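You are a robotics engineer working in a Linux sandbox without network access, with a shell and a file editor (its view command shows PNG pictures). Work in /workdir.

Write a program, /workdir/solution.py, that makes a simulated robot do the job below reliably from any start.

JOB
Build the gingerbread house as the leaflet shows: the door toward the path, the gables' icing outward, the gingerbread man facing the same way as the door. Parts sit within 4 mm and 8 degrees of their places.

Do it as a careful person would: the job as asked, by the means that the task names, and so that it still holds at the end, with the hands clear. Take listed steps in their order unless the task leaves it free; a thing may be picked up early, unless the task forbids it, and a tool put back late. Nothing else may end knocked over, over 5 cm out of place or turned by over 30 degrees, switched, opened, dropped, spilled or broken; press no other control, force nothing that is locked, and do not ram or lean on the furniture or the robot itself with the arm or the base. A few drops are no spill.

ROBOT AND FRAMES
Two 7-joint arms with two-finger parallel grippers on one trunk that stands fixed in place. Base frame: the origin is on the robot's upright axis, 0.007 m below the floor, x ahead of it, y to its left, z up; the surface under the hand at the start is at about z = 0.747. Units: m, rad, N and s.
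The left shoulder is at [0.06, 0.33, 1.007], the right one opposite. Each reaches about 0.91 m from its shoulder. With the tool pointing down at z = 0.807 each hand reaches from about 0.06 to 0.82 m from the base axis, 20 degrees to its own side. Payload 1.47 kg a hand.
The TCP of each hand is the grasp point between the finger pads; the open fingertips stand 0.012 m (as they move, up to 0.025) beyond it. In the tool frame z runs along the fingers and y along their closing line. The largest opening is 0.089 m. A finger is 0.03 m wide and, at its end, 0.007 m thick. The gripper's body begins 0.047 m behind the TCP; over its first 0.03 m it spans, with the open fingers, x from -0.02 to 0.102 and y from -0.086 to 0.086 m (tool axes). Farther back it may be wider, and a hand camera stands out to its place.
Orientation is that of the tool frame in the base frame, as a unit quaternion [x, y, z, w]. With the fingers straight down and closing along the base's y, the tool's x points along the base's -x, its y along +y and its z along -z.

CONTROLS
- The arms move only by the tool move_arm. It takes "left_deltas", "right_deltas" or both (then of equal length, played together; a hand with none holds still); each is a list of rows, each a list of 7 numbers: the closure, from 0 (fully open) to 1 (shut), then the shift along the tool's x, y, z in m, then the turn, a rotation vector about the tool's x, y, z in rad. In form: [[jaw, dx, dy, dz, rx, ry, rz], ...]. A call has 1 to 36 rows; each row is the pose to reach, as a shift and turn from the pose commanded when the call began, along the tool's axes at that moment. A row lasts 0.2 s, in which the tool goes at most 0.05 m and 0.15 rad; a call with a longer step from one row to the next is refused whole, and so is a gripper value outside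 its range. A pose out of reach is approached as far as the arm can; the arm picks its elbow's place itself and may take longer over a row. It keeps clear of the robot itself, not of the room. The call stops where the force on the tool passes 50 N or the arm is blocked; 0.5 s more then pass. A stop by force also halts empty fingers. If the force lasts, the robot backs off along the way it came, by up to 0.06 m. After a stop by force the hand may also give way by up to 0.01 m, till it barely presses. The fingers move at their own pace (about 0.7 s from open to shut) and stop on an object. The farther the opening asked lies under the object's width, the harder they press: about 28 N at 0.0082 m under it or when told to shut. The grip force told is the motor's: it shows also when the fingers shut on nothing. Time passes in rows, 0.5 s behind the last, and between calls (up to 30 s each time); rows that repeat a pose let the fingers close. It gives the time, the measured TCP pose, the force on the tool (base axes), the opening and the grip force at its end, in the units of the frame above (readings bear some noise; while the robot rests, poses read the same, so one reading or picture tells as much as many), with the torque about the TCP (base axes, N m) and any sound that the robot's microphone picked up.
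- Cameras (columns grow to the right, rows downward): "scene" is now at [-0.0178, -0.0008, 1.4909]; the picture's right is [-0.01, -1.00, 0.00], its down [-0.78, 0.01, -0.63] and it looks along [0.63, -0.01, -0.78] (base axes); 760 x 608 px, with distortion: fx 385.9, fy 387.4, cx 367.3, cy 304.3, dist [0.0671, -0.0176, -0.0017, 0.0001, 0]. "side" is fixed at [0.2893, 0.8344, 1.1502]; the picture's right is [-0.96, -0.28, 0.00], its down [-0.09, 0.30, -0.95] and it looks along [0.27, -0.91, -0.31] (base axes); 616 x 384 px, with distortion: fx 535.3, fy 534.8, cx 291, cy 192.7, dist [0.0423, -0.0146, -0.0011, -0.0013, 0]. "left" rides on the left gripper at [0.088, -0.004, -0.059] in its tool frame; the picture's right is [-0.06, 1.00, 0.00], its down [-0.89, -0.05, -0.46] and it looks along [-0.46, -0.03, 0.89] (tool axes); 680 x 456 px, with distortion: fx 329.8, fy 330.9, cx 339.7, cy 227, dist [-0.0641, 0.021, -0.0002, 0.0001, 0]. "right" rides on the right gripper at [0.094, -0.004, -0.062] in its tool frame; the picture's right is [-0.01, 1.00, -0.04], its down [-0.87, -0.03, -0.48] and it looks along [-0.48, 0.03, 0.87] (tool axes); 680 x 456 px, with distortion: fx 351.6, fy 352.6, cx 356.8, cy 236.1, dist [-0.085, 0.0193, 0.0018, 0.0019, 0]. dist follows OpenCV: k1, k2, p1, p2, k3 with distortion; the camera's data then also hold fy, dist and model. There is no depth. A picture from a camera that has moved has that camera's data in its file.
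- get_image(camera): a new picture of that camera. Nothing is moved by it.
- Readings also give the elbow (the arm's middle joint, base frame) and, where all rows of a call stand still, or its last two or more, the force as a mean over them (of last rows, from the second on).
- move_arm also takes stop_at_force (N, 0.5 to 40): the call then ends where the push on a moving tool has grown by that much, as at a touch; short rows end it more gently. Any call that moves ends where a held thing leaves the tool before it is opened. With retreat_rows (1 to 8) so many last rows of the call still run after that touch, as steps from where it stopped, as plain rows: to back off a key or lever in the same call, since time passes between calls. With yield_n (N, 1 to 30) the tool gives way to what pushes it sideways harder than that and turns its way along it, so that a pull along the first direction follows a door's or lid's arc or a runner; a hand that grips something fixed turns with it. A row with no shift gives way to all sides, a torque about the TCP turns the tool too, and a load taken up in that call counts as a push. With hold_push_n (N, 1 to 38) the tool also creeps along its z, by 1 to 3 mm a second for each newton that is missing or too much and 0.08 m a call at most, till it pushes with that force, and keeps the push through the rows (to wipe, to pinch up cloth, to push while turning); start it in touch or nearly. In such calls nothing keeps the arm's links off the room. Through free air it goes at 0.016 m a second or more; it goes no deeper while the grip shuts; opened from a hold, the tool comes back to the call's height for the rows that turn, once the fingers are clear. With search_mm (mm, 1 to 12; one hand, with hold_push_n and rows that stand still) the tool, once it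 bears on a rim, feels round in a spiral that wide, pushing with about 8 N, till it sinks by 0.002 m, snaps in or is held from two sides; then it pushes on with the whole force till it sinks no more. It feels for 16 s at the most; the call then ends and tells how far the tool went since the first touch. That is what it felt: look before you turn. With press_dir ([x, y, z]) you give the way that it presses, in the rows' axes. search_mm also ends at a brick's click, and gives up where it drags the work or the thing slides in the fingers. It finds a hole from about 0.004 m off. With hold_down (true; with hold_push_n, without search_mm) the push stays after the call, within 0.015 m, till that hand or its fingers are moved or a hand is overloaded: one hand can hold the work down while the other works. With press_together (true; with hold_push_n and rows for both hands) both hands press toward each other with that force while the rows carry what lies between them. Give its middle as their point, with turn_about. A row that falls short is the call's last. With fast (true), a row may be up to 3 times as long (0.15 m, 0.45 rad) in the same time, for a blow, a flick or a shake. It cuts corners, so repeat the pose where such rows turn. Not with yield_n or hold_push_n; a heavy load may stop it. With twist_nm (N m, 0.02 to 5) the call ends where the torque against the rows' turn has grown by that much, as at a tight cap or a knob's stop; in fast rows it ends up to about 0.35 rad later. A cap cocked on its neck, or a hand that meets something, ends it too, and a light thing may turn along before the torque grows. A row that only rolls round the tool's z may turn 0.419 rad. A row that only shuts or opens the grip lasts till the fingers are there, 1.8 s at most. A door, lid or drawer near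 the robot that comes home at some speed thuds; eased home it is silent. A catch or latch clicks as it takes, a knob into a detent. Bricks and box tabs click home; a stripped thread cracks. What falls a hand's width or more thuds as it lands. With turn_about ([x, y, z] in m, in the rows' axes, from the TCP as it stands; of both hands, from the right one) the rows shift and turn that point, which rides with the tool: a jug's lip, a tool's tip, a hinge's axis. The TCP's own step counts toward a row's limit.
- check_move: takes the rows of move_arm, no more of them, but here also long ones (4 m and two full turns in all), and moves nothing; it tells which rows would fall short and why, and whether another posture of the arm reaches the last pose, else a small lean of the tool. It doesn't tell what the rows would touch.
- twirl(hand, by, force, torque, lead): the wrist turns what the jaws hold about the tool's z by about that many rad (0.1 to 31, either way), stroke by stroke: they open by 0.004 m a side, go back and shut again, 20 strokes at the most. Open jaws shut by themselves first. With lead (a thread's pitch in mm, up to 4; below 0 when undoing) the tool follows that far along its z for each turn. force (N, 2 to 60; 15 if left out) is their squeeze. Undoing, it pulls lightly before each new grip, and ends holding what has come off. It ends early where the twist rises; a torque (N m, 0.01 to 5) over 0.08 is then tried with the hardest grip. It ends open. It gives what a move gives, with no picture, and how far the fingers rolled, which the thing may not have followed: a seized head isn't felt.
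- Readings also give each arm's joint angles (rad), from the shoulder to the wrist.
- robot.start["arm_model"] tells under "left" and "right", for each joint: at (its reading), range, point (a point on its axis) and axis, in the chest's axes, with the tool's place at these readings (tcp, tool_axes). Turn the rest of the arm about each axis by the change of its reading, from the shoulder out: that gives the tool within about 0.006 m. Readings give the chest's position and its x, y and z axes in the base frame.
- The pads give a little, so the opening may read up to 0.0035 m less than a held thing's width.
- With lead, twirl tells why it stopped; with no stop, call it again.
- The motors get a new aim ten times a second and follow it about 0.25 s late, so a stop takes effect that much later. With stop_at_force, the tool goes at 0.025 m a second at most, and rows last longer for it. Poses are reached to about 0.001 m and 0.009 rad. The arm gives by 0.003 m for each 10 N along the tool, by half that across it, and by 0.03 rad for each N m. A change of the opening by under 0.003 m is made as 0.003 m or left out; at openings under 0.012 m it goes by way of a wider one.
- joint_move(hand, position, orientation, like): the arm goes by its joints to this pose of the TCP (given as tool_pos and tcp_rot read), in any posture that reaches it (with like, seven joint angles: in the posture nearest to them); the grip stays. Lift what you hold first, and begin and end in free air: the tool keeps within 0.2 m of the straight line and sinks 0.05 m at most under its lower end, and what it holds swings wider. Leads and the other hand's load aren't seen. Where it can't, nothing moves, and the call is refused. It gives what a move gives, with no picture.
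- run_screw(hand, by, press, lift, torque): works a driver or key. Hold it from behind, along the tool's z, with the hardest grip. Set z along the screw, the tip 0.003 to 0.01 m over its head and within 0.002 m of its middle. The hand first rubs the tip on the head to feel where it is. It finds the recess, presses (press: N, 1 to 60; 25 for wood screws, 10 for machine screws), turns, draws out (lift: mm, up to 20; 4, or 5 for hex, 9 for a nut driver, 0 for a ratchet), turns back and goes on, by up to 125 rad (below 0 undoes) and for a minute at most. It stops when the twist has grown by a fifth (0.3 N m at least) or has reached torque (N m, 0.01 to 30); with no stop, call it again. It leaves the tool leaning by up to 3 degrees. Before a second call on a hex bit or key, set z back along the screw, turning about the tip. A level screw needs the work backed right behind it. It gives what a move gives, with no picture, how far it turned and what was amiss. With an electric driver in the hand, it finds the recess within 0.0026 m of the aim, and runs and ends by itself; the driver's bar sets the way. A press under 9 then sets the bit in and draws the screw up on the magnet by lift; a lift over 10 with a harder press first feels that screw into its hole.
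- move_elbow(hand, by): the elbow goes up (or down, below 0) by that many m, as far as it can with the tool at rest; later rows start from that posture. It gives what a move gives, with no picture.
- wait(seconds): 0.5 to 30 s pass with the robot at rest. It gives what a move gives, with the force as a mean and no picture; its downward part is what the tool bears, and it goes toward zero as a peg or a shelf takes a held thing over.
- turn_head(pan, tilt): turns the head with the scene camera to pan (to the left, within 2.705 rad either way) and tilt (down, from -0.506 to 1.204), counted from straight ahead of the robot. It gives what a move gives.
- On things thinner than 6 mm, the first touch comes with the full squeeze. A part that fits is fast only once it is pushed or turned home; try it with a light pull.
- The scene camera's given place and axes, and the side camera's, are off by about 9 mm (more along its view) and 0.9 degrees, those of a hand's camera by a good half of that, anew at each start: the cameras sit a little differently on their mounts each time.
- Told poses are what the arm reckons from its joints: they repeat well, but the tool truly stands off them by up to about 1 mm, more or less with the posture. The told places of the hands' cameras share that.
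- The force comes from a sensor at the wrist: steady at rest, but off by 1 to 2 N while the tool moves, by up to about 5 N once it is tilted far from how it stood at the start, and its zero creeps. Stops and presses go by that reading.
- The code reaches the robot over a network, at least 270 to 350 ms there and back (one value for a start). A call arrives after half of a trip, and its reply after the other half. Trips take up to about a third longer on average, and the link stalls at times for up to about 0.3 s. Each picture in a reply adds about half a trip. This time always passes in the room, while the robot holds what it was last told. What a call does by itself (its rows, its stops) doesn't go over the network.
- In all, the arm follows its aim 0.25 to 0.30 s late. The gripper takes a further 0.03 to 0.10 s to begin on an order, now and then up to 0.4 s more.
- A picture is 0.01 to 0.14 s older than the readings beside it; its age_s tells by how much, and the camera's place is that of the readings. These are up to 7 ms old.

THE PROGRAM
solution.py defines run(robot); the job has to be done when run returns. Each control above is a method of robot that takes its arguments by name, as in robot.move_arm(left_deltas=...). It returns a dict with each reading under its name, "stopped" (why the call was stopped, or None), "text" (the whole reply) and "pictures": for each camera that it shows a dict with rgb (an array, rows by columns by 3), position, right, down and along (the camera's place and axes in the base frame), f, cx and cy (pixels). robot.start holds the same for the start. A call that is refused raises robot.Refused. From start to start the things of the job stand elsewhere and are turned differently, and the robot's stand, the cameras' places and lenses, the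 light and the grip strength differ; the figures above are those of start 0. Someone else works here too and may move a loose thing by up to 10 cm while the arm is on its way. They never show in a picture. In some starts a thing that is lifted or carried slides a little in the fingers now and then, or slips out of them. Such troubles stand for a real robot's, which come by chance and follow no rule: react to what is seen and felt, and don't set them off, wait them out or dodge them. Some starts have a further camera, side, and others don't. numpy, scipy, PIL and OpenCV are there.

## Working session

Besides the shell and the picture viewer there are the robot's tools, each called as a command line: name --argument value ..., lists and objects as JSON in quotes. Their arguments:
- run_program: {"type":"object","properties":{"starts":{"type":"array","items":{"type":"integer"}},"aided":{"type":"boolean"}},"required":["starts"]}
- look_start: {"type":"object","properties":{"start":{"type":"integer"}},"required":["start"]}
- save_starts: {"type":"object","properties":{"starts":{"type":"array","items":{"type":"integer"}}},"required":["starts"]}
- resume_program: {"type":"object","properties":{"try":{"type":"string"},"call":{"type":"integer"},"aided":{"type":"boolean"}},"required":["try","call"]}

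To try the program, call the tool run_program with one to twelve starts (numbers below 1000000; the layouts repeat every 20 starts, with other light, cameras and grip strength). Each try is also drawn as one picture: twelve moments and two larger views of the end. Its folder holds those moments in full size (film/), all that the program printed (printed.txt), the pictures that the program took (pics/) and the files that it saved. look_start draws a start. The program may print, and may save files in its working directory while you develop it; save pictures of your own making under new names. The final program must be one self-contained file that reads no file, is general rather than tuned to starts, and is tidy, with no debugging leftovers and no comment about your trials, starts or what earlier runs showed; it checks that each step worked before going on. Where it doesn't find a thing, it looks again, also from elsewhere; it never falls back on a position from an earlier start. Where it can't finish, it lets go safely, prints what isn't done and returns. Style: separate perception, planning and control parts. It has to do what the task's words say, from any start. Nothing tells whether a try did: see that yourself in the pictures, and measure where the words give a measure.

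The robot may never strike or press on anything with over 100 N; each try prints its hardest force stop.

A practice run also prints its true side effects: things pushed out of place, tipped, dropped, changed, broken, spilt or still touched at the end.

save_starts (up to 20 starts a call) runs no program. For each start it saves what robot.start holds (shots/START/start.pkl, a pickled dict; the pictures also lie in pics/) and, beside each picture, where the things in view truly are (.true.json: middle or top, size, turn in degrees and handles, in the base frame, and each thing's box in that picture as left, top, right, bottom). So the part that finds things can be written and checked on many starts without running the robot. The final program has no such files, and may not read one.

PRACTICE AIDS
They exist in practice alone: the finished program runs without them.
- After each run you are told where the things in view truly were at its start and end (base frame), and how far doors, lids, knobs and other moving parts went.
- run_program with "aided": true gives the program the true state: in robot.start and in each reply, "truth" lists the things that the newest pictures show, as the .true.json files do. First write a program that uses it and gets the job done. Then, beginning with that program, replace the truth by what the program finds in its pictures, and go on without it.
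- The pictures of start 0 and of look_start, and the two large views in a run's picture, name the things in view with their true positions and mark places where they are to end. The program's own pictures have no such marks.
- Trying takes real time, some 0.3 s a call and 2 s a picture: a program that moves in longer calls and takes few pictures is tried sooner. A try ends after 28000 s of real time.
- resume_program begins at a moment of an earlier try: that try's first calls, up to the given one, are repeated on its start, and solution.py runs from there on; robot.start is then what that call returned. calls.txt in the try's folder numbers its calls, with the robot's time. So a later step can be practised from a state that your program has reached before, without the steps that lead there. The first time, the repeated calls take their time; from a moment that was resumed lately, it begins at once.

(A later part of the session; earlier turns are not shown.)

run_program --starts '[1,2,3,4,6,7,8,10,11,13,17,19]' --aided true

```text
start 1: the program ran to its end; ended at 354 s after 198 calls; force stops 0; side effects: gb roof1 broken; gb chimney broken; picture: runs/006_start1/film.png
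truly, at the start (base frame, m): house base middle [0.471, 0.065, 0.761], turned -82.0 degrees; door gable middle [0.449, 0.305, 0.81], turned 103.0 degrees; window gable middle [0.513, 0.319, 0.81], turned 103.0 degrees; side wall middle [0.34, 0.28, 0.792], turned 103.0 degrees; roof panel middle [0.331, -0.193, 0.771], turned 154.0 degrees; side wall middle [0.393, 0.292, 0.792], turned 103.0 degrees; roof panel middle [0.474, -0.176, 0.771], turned -117.0 degrees; gingerbread chimney middle [0.396, -0.293, 0.778], turned -142.0 degrees; gingerbread tree middle [0.298, 0.227, 0.795], turned -77.0 degrees; gingerbread man middle [0.3, 0.296, 0.792], turned -68.0 degrees; peppermint stick middle [0.434, -0.25, 0.785], turned 3.0 degrees; peppermint stick middle [0.516, -0.258, 0.785], turned 113.0 degrees; gingerbread board middle [0.4, 0.294, 0.759], turned -77.0 degrees; roof board middle [0.434, -0.202, 0.76], turned -73.0 degrees; gingerbread leaflet middle [0.74, -0.018, 0.881], turned -86.0 degrees
truly, at the end (base frame, m): house base middle [0.471, 0.065, 0.761], turned -82.0 degrees; door gable middle [0.452, 0.063, 0.811], turned -82.0 degrees; window gable middle [0.55, 0.076, 0.811], turned 98.0 degrees; side wall middle [0.495, 0.122, 0.793], turned -172.0 degrees; roof panel middle [0.327, -0.188, 0.771], turned 154.0 degrees; side wall middle [0.508, 0.023, 0.793], turned 8.0 degrees; roof panel middle [0.507, 0.032, 0.853], turned -82.0 degrees; gingerbread chimney middle [0.501, 0.082, 0.787], turned -86.0 degrees; gingerbread tree middle [0.427, 0.152, 0.796], turned -82.0 degrees; gingerbread man middle [0.454, -0.031, 0.793], turned -82.0 degrees; peppermint stick middle [0.394, 0.09, 0.786], turned -172.0 degrees; peppermint stick middle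 [0.405, 0.019, 0.786], turned -81.0 degrees; gingerbread board middle [0.399, 0.293, 0.759], turned -77.0 degrees; roof board middle [0.434, -0.202, 0.76], turned -73.0 degrees; red t-shirt middle [0.51, -0.774, 0.78], its own corners (two of the hem, then the upper outer ends) [[0.589, -0.764, 0.75], [0.518, -0.777, 0.75], [0.455, -0.678, 0.75], [0.57, -0.847, 0.75]], the middle of its top edge [0.425, -0.757, 0.754], 21% lying open
2  0.6] [10.  2. -3.] f [ 0.6  0.3 -0.4] w 0.0108 27.4 q [-1.4 -0.6  2.2  1.9  0.6  1.  -1.2]  
t316 right in err [-0.9 -0.4  7.8] [ 8.  3. -3.] f [ 0.7 -0.1 -0.1] w 0.0108 28.2 q [-1.4 -0.6  2.2  1.9  0.6  1.  -1.2] stopped in row 7 (right hand): the force on the tool changed by as much as was asked; the commanded pose now lies on the row's line, as far along as the tool got 
t317 right grip open err [-1.3  0.9  0. ] [ 2. -1.  0.] f [ 0.3  0.4 -0.4] w 0.0284 0.1 q [-1.4 -0.6  2.2  1.9  0.6  1.  -1.2]  
t319 right out err [-1.5  1.3  0.2] [-2.  1. -0.] f [ 0.7  0.5 -0.5] w 0.0284 0.0 q [-1.3 -0.6  2.1  1.9  0.6  1.  -1.2]  
   PLACED [ 1. -1. -0.] tilt 0 yaw -90.0
===== peppermint stick
plan 0.0 (0, 0, 0)
t326 right to part err [-1.5  0.9  0.8] [-2.  4.  3.] f [ 0.2  0.6 -0.2] w 0.0284 0.1 q [-1.6 -0.7  1.6  2.2  0.8  1.1  0.7]  
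t327 right hover err [-1.4  0.9  0.7] [-2.  4. -0.] f [ 0.3  0.5 -0.5] w 0.0284 0.1 q [-1.6 -0.8  1.7  2.2  0.9  1.1  0.7]  
t329 right hover err [-1.1  1.1  0.9] [-1.  6. -0.] f [ 0.4  0.2 -0.2] w 0.0284 0.0 q [-1.6 -0.8  1.7  2.2  0.9  1.1  0.7]  
t330 right down err [-1.4  0.7  1. ] [-1.  3.  3.] f [ 0.3  0.2 -0.3] w 0.0284 0.0 q [-1.7 -0.8  1.8  2.2  1.   1.   0.7]  
t332 right grip  err [-1.4  0.9  1. ] [-1.  6. -0.] f [ 0.3  0.5 -0.3] w 0.0104 28.3 q [-1.7 -0.8  1.8  2.2  1.   1.   0.7]  
t333 right lift err [-1.   1.4  1.2] [-1.  6. -0.] f [ 0.2  0.2 -0.6] w 0.0101 27.9 q [-1.7 -0.8  1.7  2.2  0.9  1.1  0.7]  
   INHAND [-0. -1. -1.] tilt 1 exp 0 dyaw 0
t341 right carry err [-1.   0.6 -0.4] [-3. -3.  2.] f [ 0.3  0.1 -0.4] w 0.0101 27.7 q [-1.3 -0.4  2.   2.1  0.5  0.9 -1.3]  
   INHAND [ 1.  0. -0.] tilt 0 exp 0 dyaw 0
t344 right above err [-1.   0.8  0. ] [-1. -2.  2.] f [ 0.4  0.4 -0.3] w 0.0101 27.6 q [-1.3 -0.5  2.1  2.1  0.6  0.9 -1.3]  
t346 right in err [-0.5 -0.3  8.1] [-1. -7.  2.] f [ 0.6 -1.4  0.1] w 0.0101 28.3 q [-1.3 -0.5  2.1  2.1  0.6  0.9 -1.3] stopped in row 7 (right hand): the force on the tool changed by as much as was asked; the commanded pose now lies on the row's line, as far along as the tool got 
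t347 right grip open err [-1.2  1.3  0.1] [0. 0. 0.] f [0.4 0.3 0. ] w 0.0277 0.0 q [-1.3 -0.5  2.1  2.1  0.6  0.9 -1.3]  
t349 right out err [-0.7  0.9  0.4] [-2.  1.  0.] f [ 0.2  0.4 -0.4] w 0.0277 0.1 q [-1.2 -0.4  2.   2.1  0.5  1.  -1.3]  
   PLACED [ 0.  0. -0.] tilt 0 yaw 1.0
t353 right park err [ 0.7 -0.4 -2.1] [-0.  7. -2.] f [ 0.5  0.4 -0.2] w 0.0277 0.1 q [-0.6 -0.5  0.2  2.3  0.1  1.4 -2.6]

start 2: the program crashed; ended at 147 s after 86 calls; force stops 0; side effects: gb roof0 broken; gb roof0 is still touched; picture: runs/006_start2/film.png
truly, at the start (base frame, m): house base middle [0.646, 0.046, 0.759], turned -101.0 degrees; door gable middle [0.607, 0.282, 0.808], turned 81.0 degrees; window gable middle [0.693, 0.278, 0.808], turned 88.0 degrees; side wall middle [0.516, 0.284, 0.79], turned 88.0 degrees; roof panel middle [0.497, -0.177, 0.769], turned 60.0 degrees; side wall middle [0.57, 0.283, 0.79], turned 88.0 degrees; roof panel middle [0.645, -0.217, 0.769], turned 70.0 degrees; gingerbread chimney middle [0.446, -0.232, 0.776], turned 60.0 degrees; gingerbread tree middle [0.465, 0.328, 0.793], turned 88.0 degrees; gingerbread man middle [0.462, 0.244, 0.79], turned 88.0 degrees; peppermint stick middle [0.556, -0.246, 0.783], turned -109.0 degrees; peppermint stick middle [0.606, -0.279, 0.783], turned 56.0 degrees; gingerbread board middle [0.578, 0.282, 0.757], turned -92.0 degrees; roof board middle [0.567, -0.215, 0.758], turned -112.0 degrees
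truly, at the end (base frame, m): house base middle [0.646, 0.046, 0.759], turned -101.0 degrees; door gable middle [0.628, 0.049, 0.809], turned -101.0 degrees; window gable middle [0.693, 0.279, 0.808], turned 88.0 degrees; side wall middle [0.685, 0.085, 0.791], turned 169.0 degrees; roof panel middle [0.655, 0.043, 0.948], turned 77.0 degrees; side wall middle [0.666, -0.005, 0.791], turned 169.0 degrees; roof panel middle [0.645, -0.217, 0.769], turned 70.0 degrees; gingerbread chimney middle [0.446, -0.232, 0.776], turned 60.0 degrees; gingerbread tree middle [0.465, 0.328, 0.793], turned 88.0 degrees; gingerbread man middle [0.462, 0.244, 0.79], turned 88.0 degrees; peppermint stick middle [0.556, -0.246, 0.783], turned -109.0 degrees; peppermint stick middle [0.606, -0.279, 0.783], turned 56.0 degrees; gingerbread leaflet middle [0.896, 0.041, 0.879], turned -85.0 degrees; gingerbread board middle [0.578, 0.282, 0.757], turned -92.0 degrees; roof board middle [0.567, -0.215, 0.758], turned -112.0 degrees
ht_wrist_force: [0.0, -0.6, -0.4]
right_ft_torque: [0.1, -0.02, 0.01]
right_width: 0.0165
right_gripper_force: 27.8
right_joint angles: [0.499, 1.07, 0.267, 0.374, -0.195, 1.632, 2.384]
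right_elbow: [0.2999, -0.1829, 1.103]
right hand out of reach, approached as far as the arm can: row 2 (row 2: the arm is stretched; short by 0.014 m and 0.017 rad)
right joints allow a turn about the tool's z of: [0.698, -5.411]
chest position: [-0.0001, 0.0002, 1.0069]
chest axes: [[1.0, 0.0, 0.0001], [0.0, 1.0, 0.0], [-0.0001, 0.0, 1.0]]
head pan, tilt: [0.042, 0.89]
t144 right above err [-30.4 -38.3  86.7] [ 25. -83.  19.] f [ 0.  -0.6 -0.4] w 0.0165 27.8 q [ 0.5  1.1  0.3  0.4 -0.2  1.6  2.4]  
time: 146.2
left_tool_pos: [0.3599, 0.45, 1.0481]
left_tcp_rot: [-0.502, 0.865, -0.003, -0.002]
left_wrist_force: [0.0, 0.1, -0.3]
left_ft_torque: [-0.01, 0.0, 0.0]
left_width: 0.0241
left_gripper_force: 0.1
left_joint angles: [0.906, -0.974, -0.813, 2.244, -0.642, 1.662, -1.791]
left_elbow: [-0.0471, 0.5281, 1.2018]
right_tool_pos: [0.6566, 0.0514, 0.9735]
right_tcp_rot: [-0.628, 0.777, 0.014, 0.039]
right_wrist_force: [0.2, -0.6, -0.2]
right_ft_torque: [0.09, 0.02, 0.02]
right_width: 0.0165
right_gripper_force: 28.5
right_joint angles: [0.513, 1.026, 0.171, 0.483, -0.113, 1.564, 2.375]
right_elbow: [0.297, -0.186, 1.114]
right hand out of reach, approached as far as the arm can: row 5 (row 5: the arm is stretched; short by 0.004 m and 0.0 rad)
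right joints allow a turn about the tool's z of: [0.698, -5.411]
chest position: [0.0, 0.0002, 1.0069]
chest axes: [[1.0, 0.0, 0.0], [0.0, 1.0, 0.0], [0.0, 0.0, 1.0]]
head pan, tilt: [0.042, 0.89]
Traceback (most recent call last):
  File "solution.py", line 134, in run
    a.go(up(P,.004),step=.003,tag='in',stop_at_force=6)
    ~~~~^^^^^^^^^^^^^^^^^^^^^^^^^^^^^^^^^^^^^^^^^^^^^^^
  File "solution.py", line 57, in go
    return s.send(P,tag,**kw)
           ~~~~~~^^^^^^^^^^^^
  File "solution.py", line 31, in send
    rep=s.r.move_arm(**{s.side+'_deltas':rows},**kw);s.take(rep)
Refused: row 1 steps farther than a row can; nothing moved

start 3: the program ran to its end; ended at 350 s after 198 calls; force stops 0; side effects: gb roof0 broken; gb roof1 broken; picture: runs/006_start3/film.png
truly, at the start (base frame, m): house base middle [0.479, -0.007, 0.758], turned -80.0 degrees; door gable middle [0.507, 0.231, 0.808], turned -78.0 degrees; window gable middle [0.463, 0.243, 0.808], turned -85.0 degrees; side wall middle [0.352, 0.233, 0.789], turned 95.0 degrees; roof panel middle [0.398, -0.254, 0.769], turned 108.0 degrees; side wall middle [0.383, 0.243, 0.789], turned 102.0 degrees; roof panel middle [0.534, -0.207, 0.769], turned -85.0 degrees; gingerbread chimney middle [0.401, -0.367, 0.776], turned 51.0 degrees; gingerbread tree middle [0.303, 0.186, 0.792], turned 95.0 degrees; gingerbread man middle [0.313, 0.256, 0.789], turned 102.0 degrees; peppermint stick middle [0.462, -0.327, 0.783], turned 99.0 degrees; peppermint stick middle [0.562, -0.287, 0.783], turned -38.0 degrees; gingerbread board middle [0.414, 0.239, 0.756], turned -85.0 degrees; roof board middle [0.475, -0.263, 0.758], turned -82.0 degrees; gingerbread leaflet middle [0.775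, -0.037, 0.879], turned -90.0 degrees
truly, at the end (base frame, m): house base middle [0.48, -0.007, 0.758], turned -79.0 degrees; door gable middle [0.454, -0.012, 0.809], turned -79.0 degrees; window gable middle [0.611, 0.018, 0.762], turned 101.0 degrees; side wall middle [0.5, 0.048, 0.791], turned 11.0 degrees; roof panel middle [0.52, 0.008, 0.787], turned 101.0 degrees; side wall middle [0.519, -0.051, 0.791], turned 11.0 degrees; roof panel middle [0.519, -0.024, 0.815], turned -89.0 degrees; gingerbread chimney middle [0.513, 0.023, 0.808], turned -81.0 degrees; gingerbread tree middle [0.404, 0.124, 0.756], turned 152.0 degrees; gingerbread man middle [0.366, 0.313, 0.758], turned -55.0 degrees; peppermint stick middle [0.403, 0.015, 0.784], turned -80.0 degrees; peppermint stick middle [0.417, -0.056, 0.784], turned -78.0 degrees; gingerbread board middle [0.414, 0.239, 0.756], turned -85.0 degrees; roof board middle [0.475, -0.263, 0.758], turned -82.0 degrees
r [-0.1  0.8  2.9] [-6. -1. -2.] f [-0.3  0.1  0.4] w 0.0101 27.5 q [-1.4 -0.5  2.1  2.1  0.6  0.8 -1.4] stopped in row 7 (right hand): the force on the tool changed by as much as was asked; the commanded pose now lies on the row's line, as far along as the tool got 
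t317 right grip open err [0.1 0.1 0.2] [-2.  1.  0.] f [-0.3  0.5  0.9] w 0.0277 0.1 q [-1.4 -0.5  2.1  2.1  0.6  0.8 -1.4]  
t318 right out err [ 0.2 -0.7  0.2] [-0.  3.  0.] f [-0.2  0.1 -0.4] w 0.0277 0.0 q [-1.3 -0.4  2.   2.1  0.5  0.9 -1.3]  
   PLACED [-0.  1.  1.] tilt 0 yaw -1.0
===== peppermint stick
plan 0.0 (0, 0, 0)
t323 right to part err [ 0.9 -0.2  0.7] [-1.  4. -1.] f [-0.3  0.3  0.2] w 0.0277 0.0 q [-0.8  0.4  1.   2.  -0.4  0.9 -2.1]  
t324 right hover err [ 0.4 -0.2 -0.1] [1. 4. 1.] f [-0.2  0.2 -0.1] w 0.0277 0.0 q [-0.8  0.4  1.   2.  -0.4  0.9 -2.1]  
t326 right hover err [ 0.1 -0.4 -0.2] [1. 4. 1.] f [-0.5  0.3  0.1] w 0.0277 0.0 q [-0.8  0.4  1.   2.  -0.5  0.9 -2.1]  
t327 right down err [ 0.5 -0.3 -0.5] [-1.  4. -1.] f [-0.1  0.4  0.1] w 0.0277 0.0 q [-0.7  0.5  0.9  2.1 -0.5  0.8 -2. ]  
t328 right grip  err [ 0.3 -0.4  0.1] [-1.  3. -1.] f [0.  0.1 1.3] w 0.0113 28.3 q [-0.7  0.5  0.9  2.1 -0.5  0.8 -2. ]  
t330 right lift err [ 0.4 -0.4  0. ] [-1.  3. -1.] f [-0.1  0.  -0.4] w 0.0113 28.0 q [-0.8  0.4  0.9  2.1 -0.5  0.9 -2.1]  
   INHAND [-0.  0.  1.] tilt 0 exp 0 dyaw 0
t335 right carry err [ 0.1 -1.1 -0.4] [ 3.  0. -2.] f [-0.4  0.1 -0.2] w 0.0113 27.6 q [-1.1 -0.4  1.7  2.2  0.5  0.9 -1.5]  
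   INHAND [-0. -0.  1.] tilt 0 exp 0 dyaw 1
t338 right above err [ 0.3 -0.7  0.1] [ 3.  0. -3.] f [-0.3  0.3  0. ] w 0.0113 28.0 q [-1.3 -0.4  1.9  2.3  0.6  0.8 -1.5]  
t340 right in err [ 0.3 -0.4  0. ] [ 3.  0. -3.] f [ 0.   0.2 -0.1] w 0.0113 28.4 q [-1.3 -0.5  1.9  2.3  0.6  0.8 -1.6]  
t342 right seat err [ 0.7 -0.3  2.4] [ 1.  2. -3.] f [-0.4  0.4  0.4] w 0.0113 27.9 q [-1.3 -0.5  2.   2.3  0.6  0.8 -1.6] stopped in row 7 (right hand): the force on the tool changed by as much as was asked; the commanded pose now lies on the row's line, as far along as the tool got 
t344 right grip open err [-0.7  0.   0.2] [-0. -0.  0.] f [-0.2  0.3  0.4] w 0.0277 0.2 q [-1.3 -0.5  2.   2.3  0.6  0.8 -1.6]  
t345 right out err [-0.5  0.2  0.1] [-0.  0.  0.] f [-0.3  0.4 -0.1] w 0.0277 0.0 q [-1.1 -0.4  1.8  2.2  0.5  0.9 -1.5]  
   PLACED [0. 1. 1.] tilt 0 yaw 1.0
t350 right park err [-2.2  0.1  0.3] [0. 0. 4.] f [-0.2  0.  -0.4] w 0.0277 0.1 q [-0.7 -0.6  0.2  2.3  0.1  1.4 -2.6]

start 4: the program ran to its end; ended at 304 s after 170 calls; force stops 0; side effects: none; picture: runs/006_start4/film.png
truly, at the start (base frame, m): house base middle [0.626, -0.065, 0.759], turned -92.0 degrees; door gable middle [0.593, 0.198, 0.808], turned 76.0 degrees; window gable middle [0.656, 0.182, 0.808], turned 77.0 degrees; side wall middle [0.484, 0.224, 0.79], turned 76.0 degrees; roof panel middle [0.469, -0.283, 0.769], turned -93.0 degrees; side wall middle [0.537, 0.211, 0.79], turned 75.0 degrees; roof panel middle [0.617, -0.286, 0.769], turned 83.0 degrees; gingerbread chimney middle [0.43, -0.452, 0.76], turned -162.0 degrees; gingerbread tree middle [0.423, 0.196, 0.793], turned 76.0 degrees; gingerbread man middle [0.443, 0.278, 0.79], turned 76.0 degrees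; peppermint stick middle [0.525, -0.392, 0.783], turned 140.0 degrees; peppermint stick middle [0.616, -0.37, 0.783], turned 82.0 degrees; roof board middle [0.553, -0.323, 0.758], turned -93.0 degrees; gingerbread board middle [0.545, 0.209, 0.757], turned -104.0 degrees
truly, at the end (base frame, m): house base middle [0.629, -0.065, 0.759], turned -92.0 degrees; door gable middle [0.608, -0.065, 0.809], turned -92.0 degrees; window gable middle [0.758, -0.067, 0.763], turned 88.0 degrees; side wall middle [0.676, 0.053, 0.761], turned 129.0 degrees; roof panel middle [0.678, -0.021, 0.789], turned 84.0 degrees; side wall middle [0.657, -0.116, 0.791], turned -2.0 degrees; roof panel middle [0.678, -0.085, 0.811], turned -104.0 degrees; gingerbread chimney middle [0.43, -0.452, 0.76], turned -162.0 degrees; gingerbread tree middle [0.572, 0.072, 0.759], turned 178.0 degrees; gingerbread man middle [0.613, 0.104, 0.757], turned -138.0 degrees; peppermint stick middle [0.557, -0.027, 0.784], turned -87.0 degrees; peppermint stick middle [0.549, -0.076, 0.772], turned 136.0 degrees; roof board middle [0.553, -0.323, 0.758], turned -93.0 degrees; gingerbread board middle [0.545, 0.21, 0.757], turned -104.0 degrees
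1.] tilt 1 exp 1 dyaw 1
t262 right above err [ 0.9 -0.3 -0.3] [-4. -1. -4.] f [0.4 0.1 0.5] w 0.0115 28.1 q [ 0.1  0.6  0.5  1.7 -0.3  0.9 -0.8]  
t264 right in err [0.1 0.7 8.1] [-1.  1. -4.] f [-1.5  1.2  1.3] w 0.0115 27.4 q [ 0.1  0.6  0.5  1.7 -0.3  0.9 -0.8] stopped in row 7 (right hand): the force on the tool changed by as much as was asked; the commanded pose now lies on the row's line, as far along as the tool got 
t266 right grip open err [ 1.  -1.3  0.1] [-0.  0. -0.] f [0.5 0.  0.2] w 0.0281 0.1 q [ 0.1  0.6  0.5  1.7 -0.3  0.9 -0.8]  
t267 right out err [ 0.6 -1.5  0.2] [ 0.  0. -0.] f [ 0.5 -0.1  0.5] w 0.0281 0.1 q [ 0.1  0.5  0.5  1.7 -0.3  1.  -0.8]  
   PLACED [ 2. -1. -0.] tilt 1 yaw 5.0
===== peppermint stick
plan 0.0 (0, 0, 0)
t275 right to part err [ 0.4 -1.8  0.2] [3. 3. 3.] f [0.5 0.1 0.2] w 0.0281 0.1 q [-0.   0.4 -0.   1.8  0.   0.9  1.6]  
t276 right hover err [-0.5 -1.4  1.2] [3. 3. 3.] f [0.5 0.2 0.4] w 0.0281 0.0 q [-0.   0.4 -0.   1.8  0.   0.9  1.6]  
t278 right hover err [-0.5 -1.5  0.8] [3. 3. 3.] f [0.2 0.2 0.2] w 0.0281 0.0 q [-0.   0.4 -0.   1.8  0.   0.9  1.6]  
t280 right down err [ 0.  -1.7  0.2] [3. 3. 3.] f [0.5 0.4 0.1] w 0.0281 0.1 q [-0.1  0.5  0.   1.9 -0.   0.8  1.6]  
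t281 right grip  err [ 0.1 -1.4  0.5] [3. 3. 3.] f [0.4 0.3 0.1] w 0.0115 27.9 q [-0.1  0.5  0.   1.9 -0.   0.8  1.6]  
t283 right lift err [ 0.  -1.5  0.8] [3. 3. 3.] f [0.2 0.  0.1] w 0.0115 27.8 q [-0.1  0.4  0.   1.8 -0.   0.9  1.6]  
   INHAND [1. 0. 0.] tilt 0 exp 0 dyaw -1
t291 right carry err [ 0.  -1.  -0.7] [-1.  1. -1.] f [0.1 0.  0.2] w 0.0115 28.2 q [ 0.   0.4  0.5  1.9 -0.2  0.9 -1. ]  
   INHAND [ 1. -1.  1.] tilt 1 exp 0 dyaw 0
t294 right above err [ 0.7 -1.5 -0.5] [-1.  1. -1.] f [0.3 0.2 0. ] w 0.0115 27.1 q [ 0.   0.4  0.4  1.9 -0.2  0.9 -0.9]  
t296 right in err [ 1.5 -1.2 10.1] [0. 0. 2.] f [0.5 0.  0.2] w 0.0115 28.4 q [ 0.   0.5  0.4  1.9 -0.3  0.8 -0.9] stopped in row 6 (right hand): the force on the tool changed by as much as was asked; the commanded pose now lies on the row's line, as far along as the tool got 
t298 right grip open err [-1.   0.4  0.2] [-1.  1. -3.] f [ 0.2 -0.1 -0.1] w 0.0283 0.1 q [ 0.   0.5  0.4  1.9 -0.3  0.8 -0.9]  
t299 right out err [-1.3 -0.6 -0.3] [0. 0. 0.] f [ 0.2  0.  -0.1] w 0.0283 0.0 q [ 0.   0.4  0.5  1.9 -0.2  1.  -1. ]  
   PLACED [-22.  -8. -12.] tilt 111 yaw 228.0
t304 right park err [-2.4  0.1  0.4] [-1. -6.  2.] f [0.5 0.2 0.5] w 0.0283 0.0 q [-0.3 -0.6 -0.1  2.3 -0.   1.4 -2.4]

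start 6: the program ran to its end; ended at 354 s after 195 calls; force stops 0; side effects: gb side0 broken; gb roof0 broken; gb roof1 broken; picture: runs/006_start6/film.png
truly, at the start (base frame, m): house base middle [0.492, -0.096, 0.76], turned -101.0 degrees; door gable middle [0.558, 0.147, 0.81], turned -90.0 degrees; window gable middle [0.478, 0.148, 0.81], turned -90.0 degrees; side wall middle [0.381, 0.146, 0.791], turned 90.0 degrees; roof panel middle [0.371, -0.37, 0.771], turned 22.0 degrees; side wall middle [0.435, 0.147, 0.791], turned 90.0 degrees; roof panel middle [0.517, -0.346, 0.771], turned -56.0 degrees; gingerbread chimney middle [0.306, -0.442, 0.778], turned 145.0 degrees; gingerbread tree middle [0.328, 0.104, 0.794], turned 90.0 degrees; gingerbread man middle [0.328, 0.188, 0.791], turned 90.0 degrees; peppermint stick middle [0.412, -0.452, 0.785], turned 169.0 degrees; peppermint stick middle [0.506, -0.435, 0.785], turned 98.0 degrees; gingerbread board middle [0.443, 0.147, 0.758], turned -90.0 degrees; roof board middle [0.415, -0.371, 0.76], turned -90.0 degrees; gingerbread leaflet middle [0.764, -0.158, 0.881], turned -83.0 degrees
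truly, at the end (base frame, m): house base middle [0.495, -0.096, 0.76], turned -102.0 degrees; door gable middle [0.477, -0.093, 0.811], turned -102.0 degrees; window gable middle [0.585, -0.115, 0.81], turned 78.0 degrees; side wall middle [0.532, -0.065, 0.792], turned 168.0 degrees; roof panel middle [0.566, 0.012, 0.773], turned -25.0 degrees; side wall middle [0.515, -0.147, 0.792], turned 168.0 degrees; roof panel middle [0.523, -0.284, 0.771], turned -65.0 degrees; gingerbread chimney middle [0.519, -0.093, 0.791], turned -93.0 degrees; gingerbread tree middle [0.495, -0.013, 0.798], turned -112.0 degrees; gingerbread man middle [0.446, -0.179, 0.792], turned -102.0 degrees; peppermint stick middle [0.433, -0.046, 0.786], turned -89.0 degrees; peppermint stick middle [0.417, -0.116, 0.786], turned -104.0 degrees; roof board middle [0.415, -0.371, 0.76], turned -90.0 degrees; gingerbread board middle [0.443, 0.149, 0.758], turned -89.0 degrees
0.3  2.2 -0.   0.8 -0.7]  
   INHAND [-2. -1. -0.] tilt 0 exp 1 dyaw 15
t311 right above err [0.7 1.  1.9] [-1.  7.  6.] f [-0.2  0.5 -0.1] w 0.0104 28.0 q [ 0.4  0.2  0.3  2.2 -0.1  0.7 -0.7]  
t313 right in err [0.9 0.7 2.1] [-1.  7.  6.] f [0.1 0.4 0.3] w 0.0104 28.1 q [ 0.4  0.2  0.2  2.2 -0.1  0.7 -0.6]  
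t315 right seat err [1.  0.9 2. ] [-1.  7.  6.] f [ 0.   0.6 -0.2] w 0.0104 27.6 q [ 0.4  0.2  0.2  2.2 -0.1  0.7 -0.6]  
t317 right grip open err [0.9 0.9 1.9] [-1.  7.  6.] f [-0.1  0.4  0.3] w 0.0281 0.1 q [ 0.4  0.2  0.2  2.2 -0.1  0.7 -0.6]  
t318 right out err [1.1 0.9 2.5] [1. 8. 6.] f [-0.2  0.4  0.1] w 0.0281 0.0 q [ 0.4  0.1  0.3  2.2 -0.   0.8 -0.7]  
   PLACED [-0.  1.  1.] tilt 0 yaw 13.0
===== peppermint stick
plan 0.0 (0, 0, 0)
t326 right to part err [0.3 0.6 0.1] [ 3. -3. -2.] f [0.  0.6 0.1] w 0.0281 0.1 q [-0.2  0.1 -0.1  2.2  0.   0.8  1.2]  
t327 right hover err [0.5 0.9 0. ] [ 3. -3. -3.] f [0.  0.8 0.2] w 0.0281 0.0 q [-0.2  0.1 -0.1  2.2  0.   0.8  1.2]  
t329 right hover err [0.5 1.  0.4] [ 5. -4. -3.] f [0.  0.3 0.3] w 0.0281 0.0 q [-0.2  0.1 -0.1  2.2  0.   0.8  1.2]  
t330 right down err [1.1 0.4 0.4] [ 3. -3. -3.] f [0.  0.5 0.1] w 0.0281 0.2 q [-0.2  0.2 -0.1  2.3  0.   0.7  1.2]  
t332 right grip  err [1.  0.4 0.6] [ 5. -4. -3.] f [0.1 0.5 0.1] w 0.0107 27.6 q [-0.2  0.2 -0.1  2.3  0.   0.7  1.2]  
t333 right lift err [0.3 0.8 0.3] [ 5. -4. -3.] f [-0.1  1.1 -0.3] w 0.0104 27.8 q [-0.2  0.1 -0.1  2.3  0.   0.7  1.2]  
   INHAND [2. 1. 1.] tilt 1 exp 0 dyaw 0
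t341 right carry err [1.  1.1 1.5] [-4.  5.  6.] f [-0.7  0.9  0.3] w 0.0104 28.0 q [ 0.4 -0.   0.2  2.4  0.   0.8 -0.8]  
   INHAND [-1. -0.  1.] tilt 0 exp 1 dyaw 0
t344 right above err [0.7 0.9 1.5] [-4.  5.  6.] f [ 0.2  0.7 -0.1] w 0.0104 28.2 q [ 0.4  0.   0.2  2.4 -0.   0.7 -0.8]  
t346 right in err [1.  0.6 8.4] [-4.  5.  6.] f [-0.4  0.4  0.3] w 0.0104 27.7 q [ 0.4  0.1  0.2  2.4 -0.   0.7 -0.8] stopped in row 7 (right hand): the force on the tool changed by as much as was asked; the commanded pose now lies on the row's line, as far along as the tool got 
t348 right grip open err [0.  0.1 0.1] [ 0. -0. -0.] f [-0.2  0.6  0. ] w 0.0281 0.1 q [ 0.4  0.1  0.2  2.4 -0.   0.7 -0.8]  
t349 right out err [-0.4  0.5  0.4] [-0.  0.  0.] f [0.2 0.7 0.2] w 0.0281 0.1 q [ 0.4 -0.1  0.2  2.4  0.   0.8 -0.8]  
   PLACED [-0. -0.  1.] tilt 0 yaw -2.0
t354 right park err [ 1.3  0.  -0.3] [ 0.  0. -9.] f [ 0.   0.7 -0.3] w 0.0281 0.0 q [ 0.2 -0.6 -0.5  2.3 -0.3  1.4 -2.2]

start 7: the program ran to its end; ended at 319 s after 186 calls; force stops 0; side effects: none; picture: runs/006_start7/film.png
truly, at the start (base frame, m): house base middle [0.541, -0.064, 0.758], turned -100.0 degrees; door gable middle [0.492, 0.188, 0.808], turned 78.0 degrees; window gable middle [0.576, 0.181, 0.808], turned 82.0 degrees; side wall middle [0.4, 0.205, 0.789], turned 82.0 degrees; roof panel middle [0.423, -0.292, 0.769], turned -77.0 degrees; side wall middle [0.454, 0.197, 0.789], turned -99.0 degrees; roof panel middle [0.58, -0.411, 0.769], turned -143.0 degrees; gingerbread chimney middle [0.35, -0.433, 0.776], turned -43.0 degrees; gingerbread tree middle [0.342, 0.17, 0.792], turned 82.0 degrees; gingerbread man middle [0.353, 0.254, 0.789], turned 82.0 degrees;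 peppermint stick middle [0.411, -0.421, 0.783], turned 130.0 degrees; peppermint stick middle [0.498, -0.46, 0.783], turned -25.0 degrees; gingerbread board middle [0.462, 0.196, 0.756], turned -98.0 degrees; roof board middle [0.45, -0.371, 0.758], turned -102.0 degrees; gingerbread leaflet middle [0.802, -0.139, 0.879], turned -86.0 degrees
truly, at the end (base frame, m): house base middle [0.545, -0.063, 0.758], turned -101.0 degrees; door gable middle [0.523, 0.183, 0.77], turned 84.0 degrees; window gable middle [0.629, -0.078, 0.809], turned 79.0 degrees; side wall middle [0.576, -0.022, 0.79], turned 169.0 degrees; roof panel middle [0.59, 0.057, 0.77], turned -9.0 degrees; side wall middle [0.56, -0.109, 0.791], turned 169.0 degrees; roof panel middle [0.546, -0.181, 0.772], turned -17.0 degrees; gingerbread chimney middle [0.575, -0.068, 0.789], turned -100.0 degrees; gingerbread tree middle [0.533, 0.033, 0.793], turned -101.0 degrees; gingerbread man middle [0.353, 0.254, 0.789], turned 84.0 degrees; peppermint stick middle [0.405, -0.329, 0.761], turned 74.0 degrees; peppermint stick middle [0.468, -0.085, 0.784], turned 170.0 degrees; roof board middle [0.45, -0.371, 0.758], turned -102.0 degrees; gingerbread board middle [0.462, 0.197, 0.756], turned -98.0 degrees
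[ 0.3  0.4 -0.3] [ 2. -1. -2.] f [-0.1 -0.1  0.4] w 0.0109 28.0 q [-0.8 -0.1  0.5  2.6  0.1  0.6  0.6]  
t279 right lift err [ 0.   0.8 -0.6] [ 2. -1. -2.] f [-0.2 -0.3 -0.2] w 0.0109 27.9 q [-0.7 -0.2  0.5  2.6  0.1  0.7  0.5]  
   INHAND [0. 1. 1.] tilt 0 exp 0 dyaw 0
t282 right carry err [ -48.6 -278.6  132.9] [   0.    0. 1471.] f [-0.2 -0.4  0.2] w 0.0 20.7 q [-0.5 -0.4  0.5  2.3  0.2  1.2  0. ] stopped in row 11 (right hand): the held thing left the tool; the commanded pose is now the measured one ['heard: thud']
   INHAND [ -28.  -36. -206.] tilt 90 exp 0 dyaw -101
LOST
===== peppermint stick
plan 0.0 (90, 0, 0)
t288 right to part err [0.4 0.  0.5] [2. 1. 1.] f [-0.1 -0.3  0.3] w 0.0282 0.0 q [-0.8  0.1  0.6  2.2 -0.1  0.8  1.8]  
t290 right hover err [0.3 0.1 0. ] [2. 1. 1.] f [ 0.1 -0.3  0.1] w 0.0282 0.1 q [-0.8  0.1  0.5  2.3 -0.1  0.8  1.8]  
t291 right hover err [0.  0.3 0.2] [3. 2. 1.] f [-0.1  0.   0.2] w 0.0282 0.1 q [-0.9  0.2  0.6  2.3 -0.1  0.8  1.8]  
t292 right down err [ 0.2 -0.5 -0.1] [2. 1. 1.] f [-0.2  0.1 -0.2] w 0.0282 0.1 q [-0.9  0.2  0.6  2.3 -0.2  0.7  1.9]  
t294 right grip  err [ 0.  -0.4 -0.5] [2. 1. 1.] f [-0.3 -0.2 -0.3] w 0.0115 27.6 q [-0.9  0.2  0.6  2.3 -0.2  0.7  1.9]  
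t296 right lift err [-0.2 -0.1  0.2] [3. 2. 1.] f [ 0.  -0.3 -0.3] w 0.0115 28.4 q [-0.9  0.2  0.6  2.3 -0.1  0.7  1.8]  
   INHAND [ 0. -1.  1.] tilt 0 exp 0 dyaw 0
t304 right carry err [-0.6 -0.1 -0.5] [-0. -3.  5.] f [-0.2 -0.3  0. ] w 0.0115 27.9 q [-0.3  0.2  0.8  2.2 -0.2  0.8 -0.7]  
   INHAND [1. 0. 0.] tilt 1 exp 0 dyaw 1
t307 right above err [-0.3  0.1 -0.1] [-0. -3. -2.] f [-0.2 -0.1  0.2] w 0.0115 27.8 q [-0.2  0.3  0.8  2.2 -0.3  0.8 -0.6]  
t309 right in err [-0.1 -0.2 -0.4] [-0. -3. -2.] f [-0.1 -0.1  0. ] w 0.0115 27.9 q [-0.2  0.3  0.8  2.2 -0.3  0.7 -0.6]  
t311 right seat err [-0.3 -0.1  1.7] [-0. -3. -2.] f [ 0.  -0.2  0.2] w 0.0115 27.7 q [-0.2  0.3  0.7  2.2 -0.4  0.7 -0.6] stopped in row 7 (right hand): the force on the tool changed by as much as was asked; the commanded pose now lies on the row's line, as far along as the tool got 
t313 right grip open err [0. 0. 0.] [ 0. -0.  0.] f [ 0.  -0.2  0.1] w 0.0285 0.0 q [-0.2  0.3  0.7  2.2 -0.4  0.7 -0.6]  
t314 right out err [ 0.1 -0.4 -0.4] [-1.  2.  0.] f [0.  0.1 0. ] w 0.0285 0.0 q [-0.2  0.2  0.8  2.2 -0.2  0.8 -0.7]  
   PLACED [0. 1. 1.] tilt 0 yaw 271.0
t319 right park err [-0.8 -0.7 -0.9] [1. 2. 2.] f [-0.1 -0.1 -0.3] w 0.0285 0.1 q [-0.4 -0.5  0.   2.3  0.   1.4 -2.5]

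start 8: the program ran to its end; ended at 348 s after 202 calls; force stops 0; side effects: gb roof0 broken; gb roof1 broken; picture: runs/006_start8/film.png
truly, at the start (base frame, m): house base middle [0.529, 0.058, 0.742], turned 5.0 degrees; door gable middle [0.585, 0.342, 0.792], turned -64.0 degrees; window gable middle [0.562, 0.317, 0.792], turned -63.0 degrees; side wall middle [0.444, 0.264, 0.773], turned 115.0 degrees; roof panel middle [0.456, -0.168, 0.753], turned -38.0 degrees; side wall middle [0.493, 0.287, 0.773], turned 115.0 degrees; roof panel middle [0.609, -0.147, 0.753], turned 22.0 degrees; gingerbread chimney middle [0.397, -0.276, 0.76], turned 117.0 degrees; gingerbread tree middle [0.367, 0.264, 0.776], turned 116.0 degrees; gingerbread man middle [0.414, 0.204, 0.773], turned 115.0 degrees; peppermint stick middle [0.52, -0.279, 0.767], turned 170.0 degrees; peppermint stick middle [0.57, -0.272, 0.767], turned -168.0 degrees; gingerbread board middle [0.5, 0.291, 0.74], turned -65.0 degrees; roof board middle [0.491, -0.208, 0.742], turned -75.0 degrees
truly, at the end (base frame, m): house base middle [0.529, 0.06, 0.742], turned 6.0 degrees; door gable middle [0.533, 0.034, 0.793], turned 6.0 degrees; window gable middle [0.519, 0.154, 0.796], turned -174.0 degrees; side wall middle [0.486, 0.086, 0.774], turned 96.0 degrees; roof panel middle [0.398, 0.086, 0.753], turned -99.0 degrees; side wall middle [0.609, 0.099, 0.75], turned 94.0 degrees; roof panel middle [0.547, 0.093, 0.798], turned 5.0 degrees; gingerbread chimney middle [0.523, 0.125, 0.782], turned 93.0 degrees; gingerbread tree middle [0.408, -0.015, 0.744], turned -109.0 degrees; gingerbread man middle [0.623, 0.04, 0.774], turned 6.0 degrees; peppermint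 stick middle [0.501, -0.015, 0.768], turned 2.0 degrees; peppermint stick middle [0.573, -0.008, 0.768], turned -4.0 degrees; gingerbread board middle [0.5, 0.291, 0.74], turned -65.0 degrees; roof board middle [0.491, -0.208, 0.742], turned -75.0 degrees
  INHAND [-0. -2.  0.] tilt 3 exp 1 dyaw -3
t303 right above err [0.3 1.9 1.4] [-8. -2. -3.] f [-0.4  0.1  0. ] w 0.0112 28.2 q [ 0.4  0.4  0.3  1.9 -0.2  0.8 -2.5]  
t305 right in err [0.8 0.8 1.3] [-4. -2. -1.] f [ 0.3 -1.7  0.1] w 0.0112 28.2 q [ 0.4  0.5  0.3  1.9 -0.2  0.8 -2.5]  
t307 right seat err [0.6 1.  2.6] [-2. -2. -1.] f [-1.  -3.   1.6] w 0.0112 28.1 q [ 0.4  0.5  0.3  1.9 -0.2  0.7 -2.5]  
t309 right grip open err [0.1 1.8 2.5] [-6. -4. -3.] f [-1.9 -0.7  2.3] w 0.0277 0.1 q [ 0.4  0.5  0.3  1.9 -0.2  0.7 -2.5]  
t311 right out err [0.1 1.1 1.6] [-2. -2. -1.] f [-0.5 -0.1 -0.6] w 0.0277 0.1 q [ 0.4  0.4  0.3  1.9 -0.1  0.9 -2.5]  
   PLACED [0. 0. 1.] tilt 0 yaw -4.0
===== peppermint stick
plan 2.77 (0, 0, 0)
t318 right to part err [1.9 1.7 0.5] [ 6.  1. -3.] f [-0.3  0.1  0.1] w 0.0277 0.0 q [ 0.2  0.3 -0.1  2.   0.   0.8 -0.1]  
t320 right hover err [1.4 1.6 0.4] [ 6. -1. -5.] f [-0.6  0.  -0.5] w 0.0277 0.1 q [ 0.2  0.3 -0.1  2.   0.   0.8 -0.1]  
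t321 right hover err [1.7 1.8 0.5] [ 6.  1. -5.] f [-0.5  0.1 -0.3] w 0.0277 0.1 q [ 0.2  0.3 -0.1  2.   0.   0.8 -0.1]  
t323 right down err [1.6 1.8 0.7] [ 4. -2. -3.] f [-0.6  0.  -0.1] w 0.0277 0.0 q [ 0.2  0.4 -0.1  2.1  0.1  0.7 -0.1]  
t324 right grip  err [1.3 2.1 0.5] [ 6. -1. -5.] f [-0.6  0.1 -0.1] w 0.0109 28.0 q [ 0.2  0.4 -0.1  2.1  0.1  0.7 -0.1]  
t326 right lift err [1.5 1.4 0.5] [ 6. -1. -5.] f [-0.7  0.  -0.1] w 0.0109 28.2 q [ 0.2  0.3 -0.1  2.   0.1  0.8 -0.1]  
   INHAND [-0.  2.  1.] tilt 1 exp 0 dyaw 0
t334 right carry err [0.4 1.8 1.8] [-4. -6. -3.] f [-0.6  0.5 -0.2] w 0.0104 27.6 q [ 0.3  0.6  0.3  1.6 -0.2  1.  -2.6]  
   INHAND [ 1. -2.  0.] tilt 0 exp 1 dyaw -14
t337 right above err [0.5 2.1 1.3] [-2. -4. -3.] f [-0.6  0.2 -0.1] w 0.0104 27.5 q [ 0.3  0.6  0.3  1.6 -0.2  0.9 -2.5]  
t339 right in err [-0.1  1.9  9. ] [-2. -2. -3.] f [-0.9 -0.1 -0.1] w 0.0104 27.4 q [ 0.3  0.7  0.3  1.6 -0.2  0.9 -2.5] stopped in row 7 (right hand): the force on the tool changed by as much as was asked; the commanded pose now lies on the row's line, as far along as the tool got 
t341 right grip open err [0.1 0.  0.1] [-0. -0. -0.] f [-0.6  0.1 -0.1] w 0.0283 0.0 q [ 0.3  0.7  0.3  1.6 -0.2  0.9 -2.5]  
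t343 right out err [0.7 0.  0. ] [-2. -2. -0.] f [-0.2  0.1 -0.4] w 0.0283 0.0 q [ 0.3  0.6  0.3  1.6 -0.2  1.  -2.6]  
   PLACED [ 1. -0.  1.] tilt 0 yaw -10.0
t348 right park err [ 0.9 -1.6 -1.6] [-3.  2.  2.] f [-0.2  0.2 -0.2] w 0.0283 0.0 q [-0.3 -0.5 -0.1  2.3 -0.   1.4 -2.4]

start 10: the program crashed; ended at 261 s after 147 calls; force stops 0; side effects: gb man is still touched; picture: runs/006_start10/film.png
truly, at the start (base frame, m): house base middle [0.647, -0.023, 0.757], turned -76.0 degrees; door gable middle [0.582, 0.233, 0.806], turned 101.0 degrees; window gable middle [0.646, 0.245, 0.806], turned 101.0 degrees; side wall middle [0.472, 0.212, 0.788], turned 101.0 degrees; roof panel middle [0.548, -0.27, 0.767], turned 54.0 degrees; side wall middle [0.526, 0.222, 0.788], turned 101.0 degrees; roof panel middle [0.689, -0.249, 0.767], turned 108.0 degrees; gingerbread chimney middle [0.574, -0.412, 0.774], turned 57.0 degrees; gingerbread tree middle [0.413, 0.243, 0.791], turned 101.0 degrees; gingerbread man middle [0.428, 0.161, 0.788], turned 99.0 degrees; peppermint stick middle [0.63, -0.391, 0.781], turned 173.0 degrees; peppermint stick middle [0.693, -0.359, 0.781], turned 48.0 degrees; gingerbread board middle [0.533, 0.223, 0.755], turned -79.0 degrees; roof board middle [0.627, -0.31, 0.756], turned -72.0 degrees
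truly, at the end (base frame, m): house base middle [0.647, -0.023, 0.757], turned -76.0 degrees; door gable middle [0.629, -0.027, 0.807], turned -76.0 degrees; window gable middle [0.724, -0.005, 0.807], turned 104.0 degrees; side wall middle [0.665, 0.028, 0.789], turned 13.0 degrees; roof panel middle [0.669, 0.021, 0.85], turned 104.0 degrees; side wall middle [0.687, -0.061, 0.789], turned 13.0 degrees; roof panel middle [0.687, -0.052, 0.85], turned -76.0 degrees; gingerbread chimney middle [0.678, -0.016, 0.881], turned -76.0 degrees; gingerbread tree middle [0.412, 0.243, 0.791], turned 101.0 degrees; gingerbread man middle [0.538, 0.013, 0.96], turned 6.0 degrees; peppermint stick middle [0.63, -0.391, 0.781], turned 173.0 degrees; peppermint stick middle [0.693, -0.359, 0.781], turned 48.0 degrees; gingerbread leaflet middle [0.9, -0.088, 0.877], turned -82.0 degrees; gingerbread board middle [0.533, 0.223, 0.755], turned -79.0 degrees; roof board middle [0.627, -0.31, 0.756], turned -72.0 degrees
 arm; short by 0.015 m and 0.105 rad)
right_tool_pos: [0.6764, -0.0164, 0.9679]
right_tcp_rot: [0.614, 0.789, 0.002, 0.0]
right_wrist_force: [0.1, -0.1, 0.4]
right_ft_torque: [0.02, 0.02, 0.02]
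right_width: 0.046
right_gripper_force: 0.0
right_joint angles: [0.4, 1.079, 0.353, 0.398, -0.311, 1.682, -1.285]
right_elbow: [0.312, -0.204, 1.102]
left joints allow a turn about the tool's z of: [4.189, -2.269]
chest position: [-0.0001, -0.0002, 1.0071]
chest axes: [[1.0, 0.0, 0.0], [0.0, 1.0, 0.0], [0.0, 0.0, 1.0]]
head pan, tilt: [-0.075, 0.892]
t259 left above err [-101.8  132.8  149.6] [   -5.     4. -1426.] f [-0.1  0.3 -0.6] w 0.0076 28.4 q [ 0.2  0.4  0.4  1.5 -0.2  1.3  0.8]  
time: 260.4
left_tool_pos: [0.5383, 0.0134, 0.9961]
left_tcp_rot: [0.999, 0.05, 0.0, 0.003]
left_wrist_force: [0.0, 0.4, -0.6]
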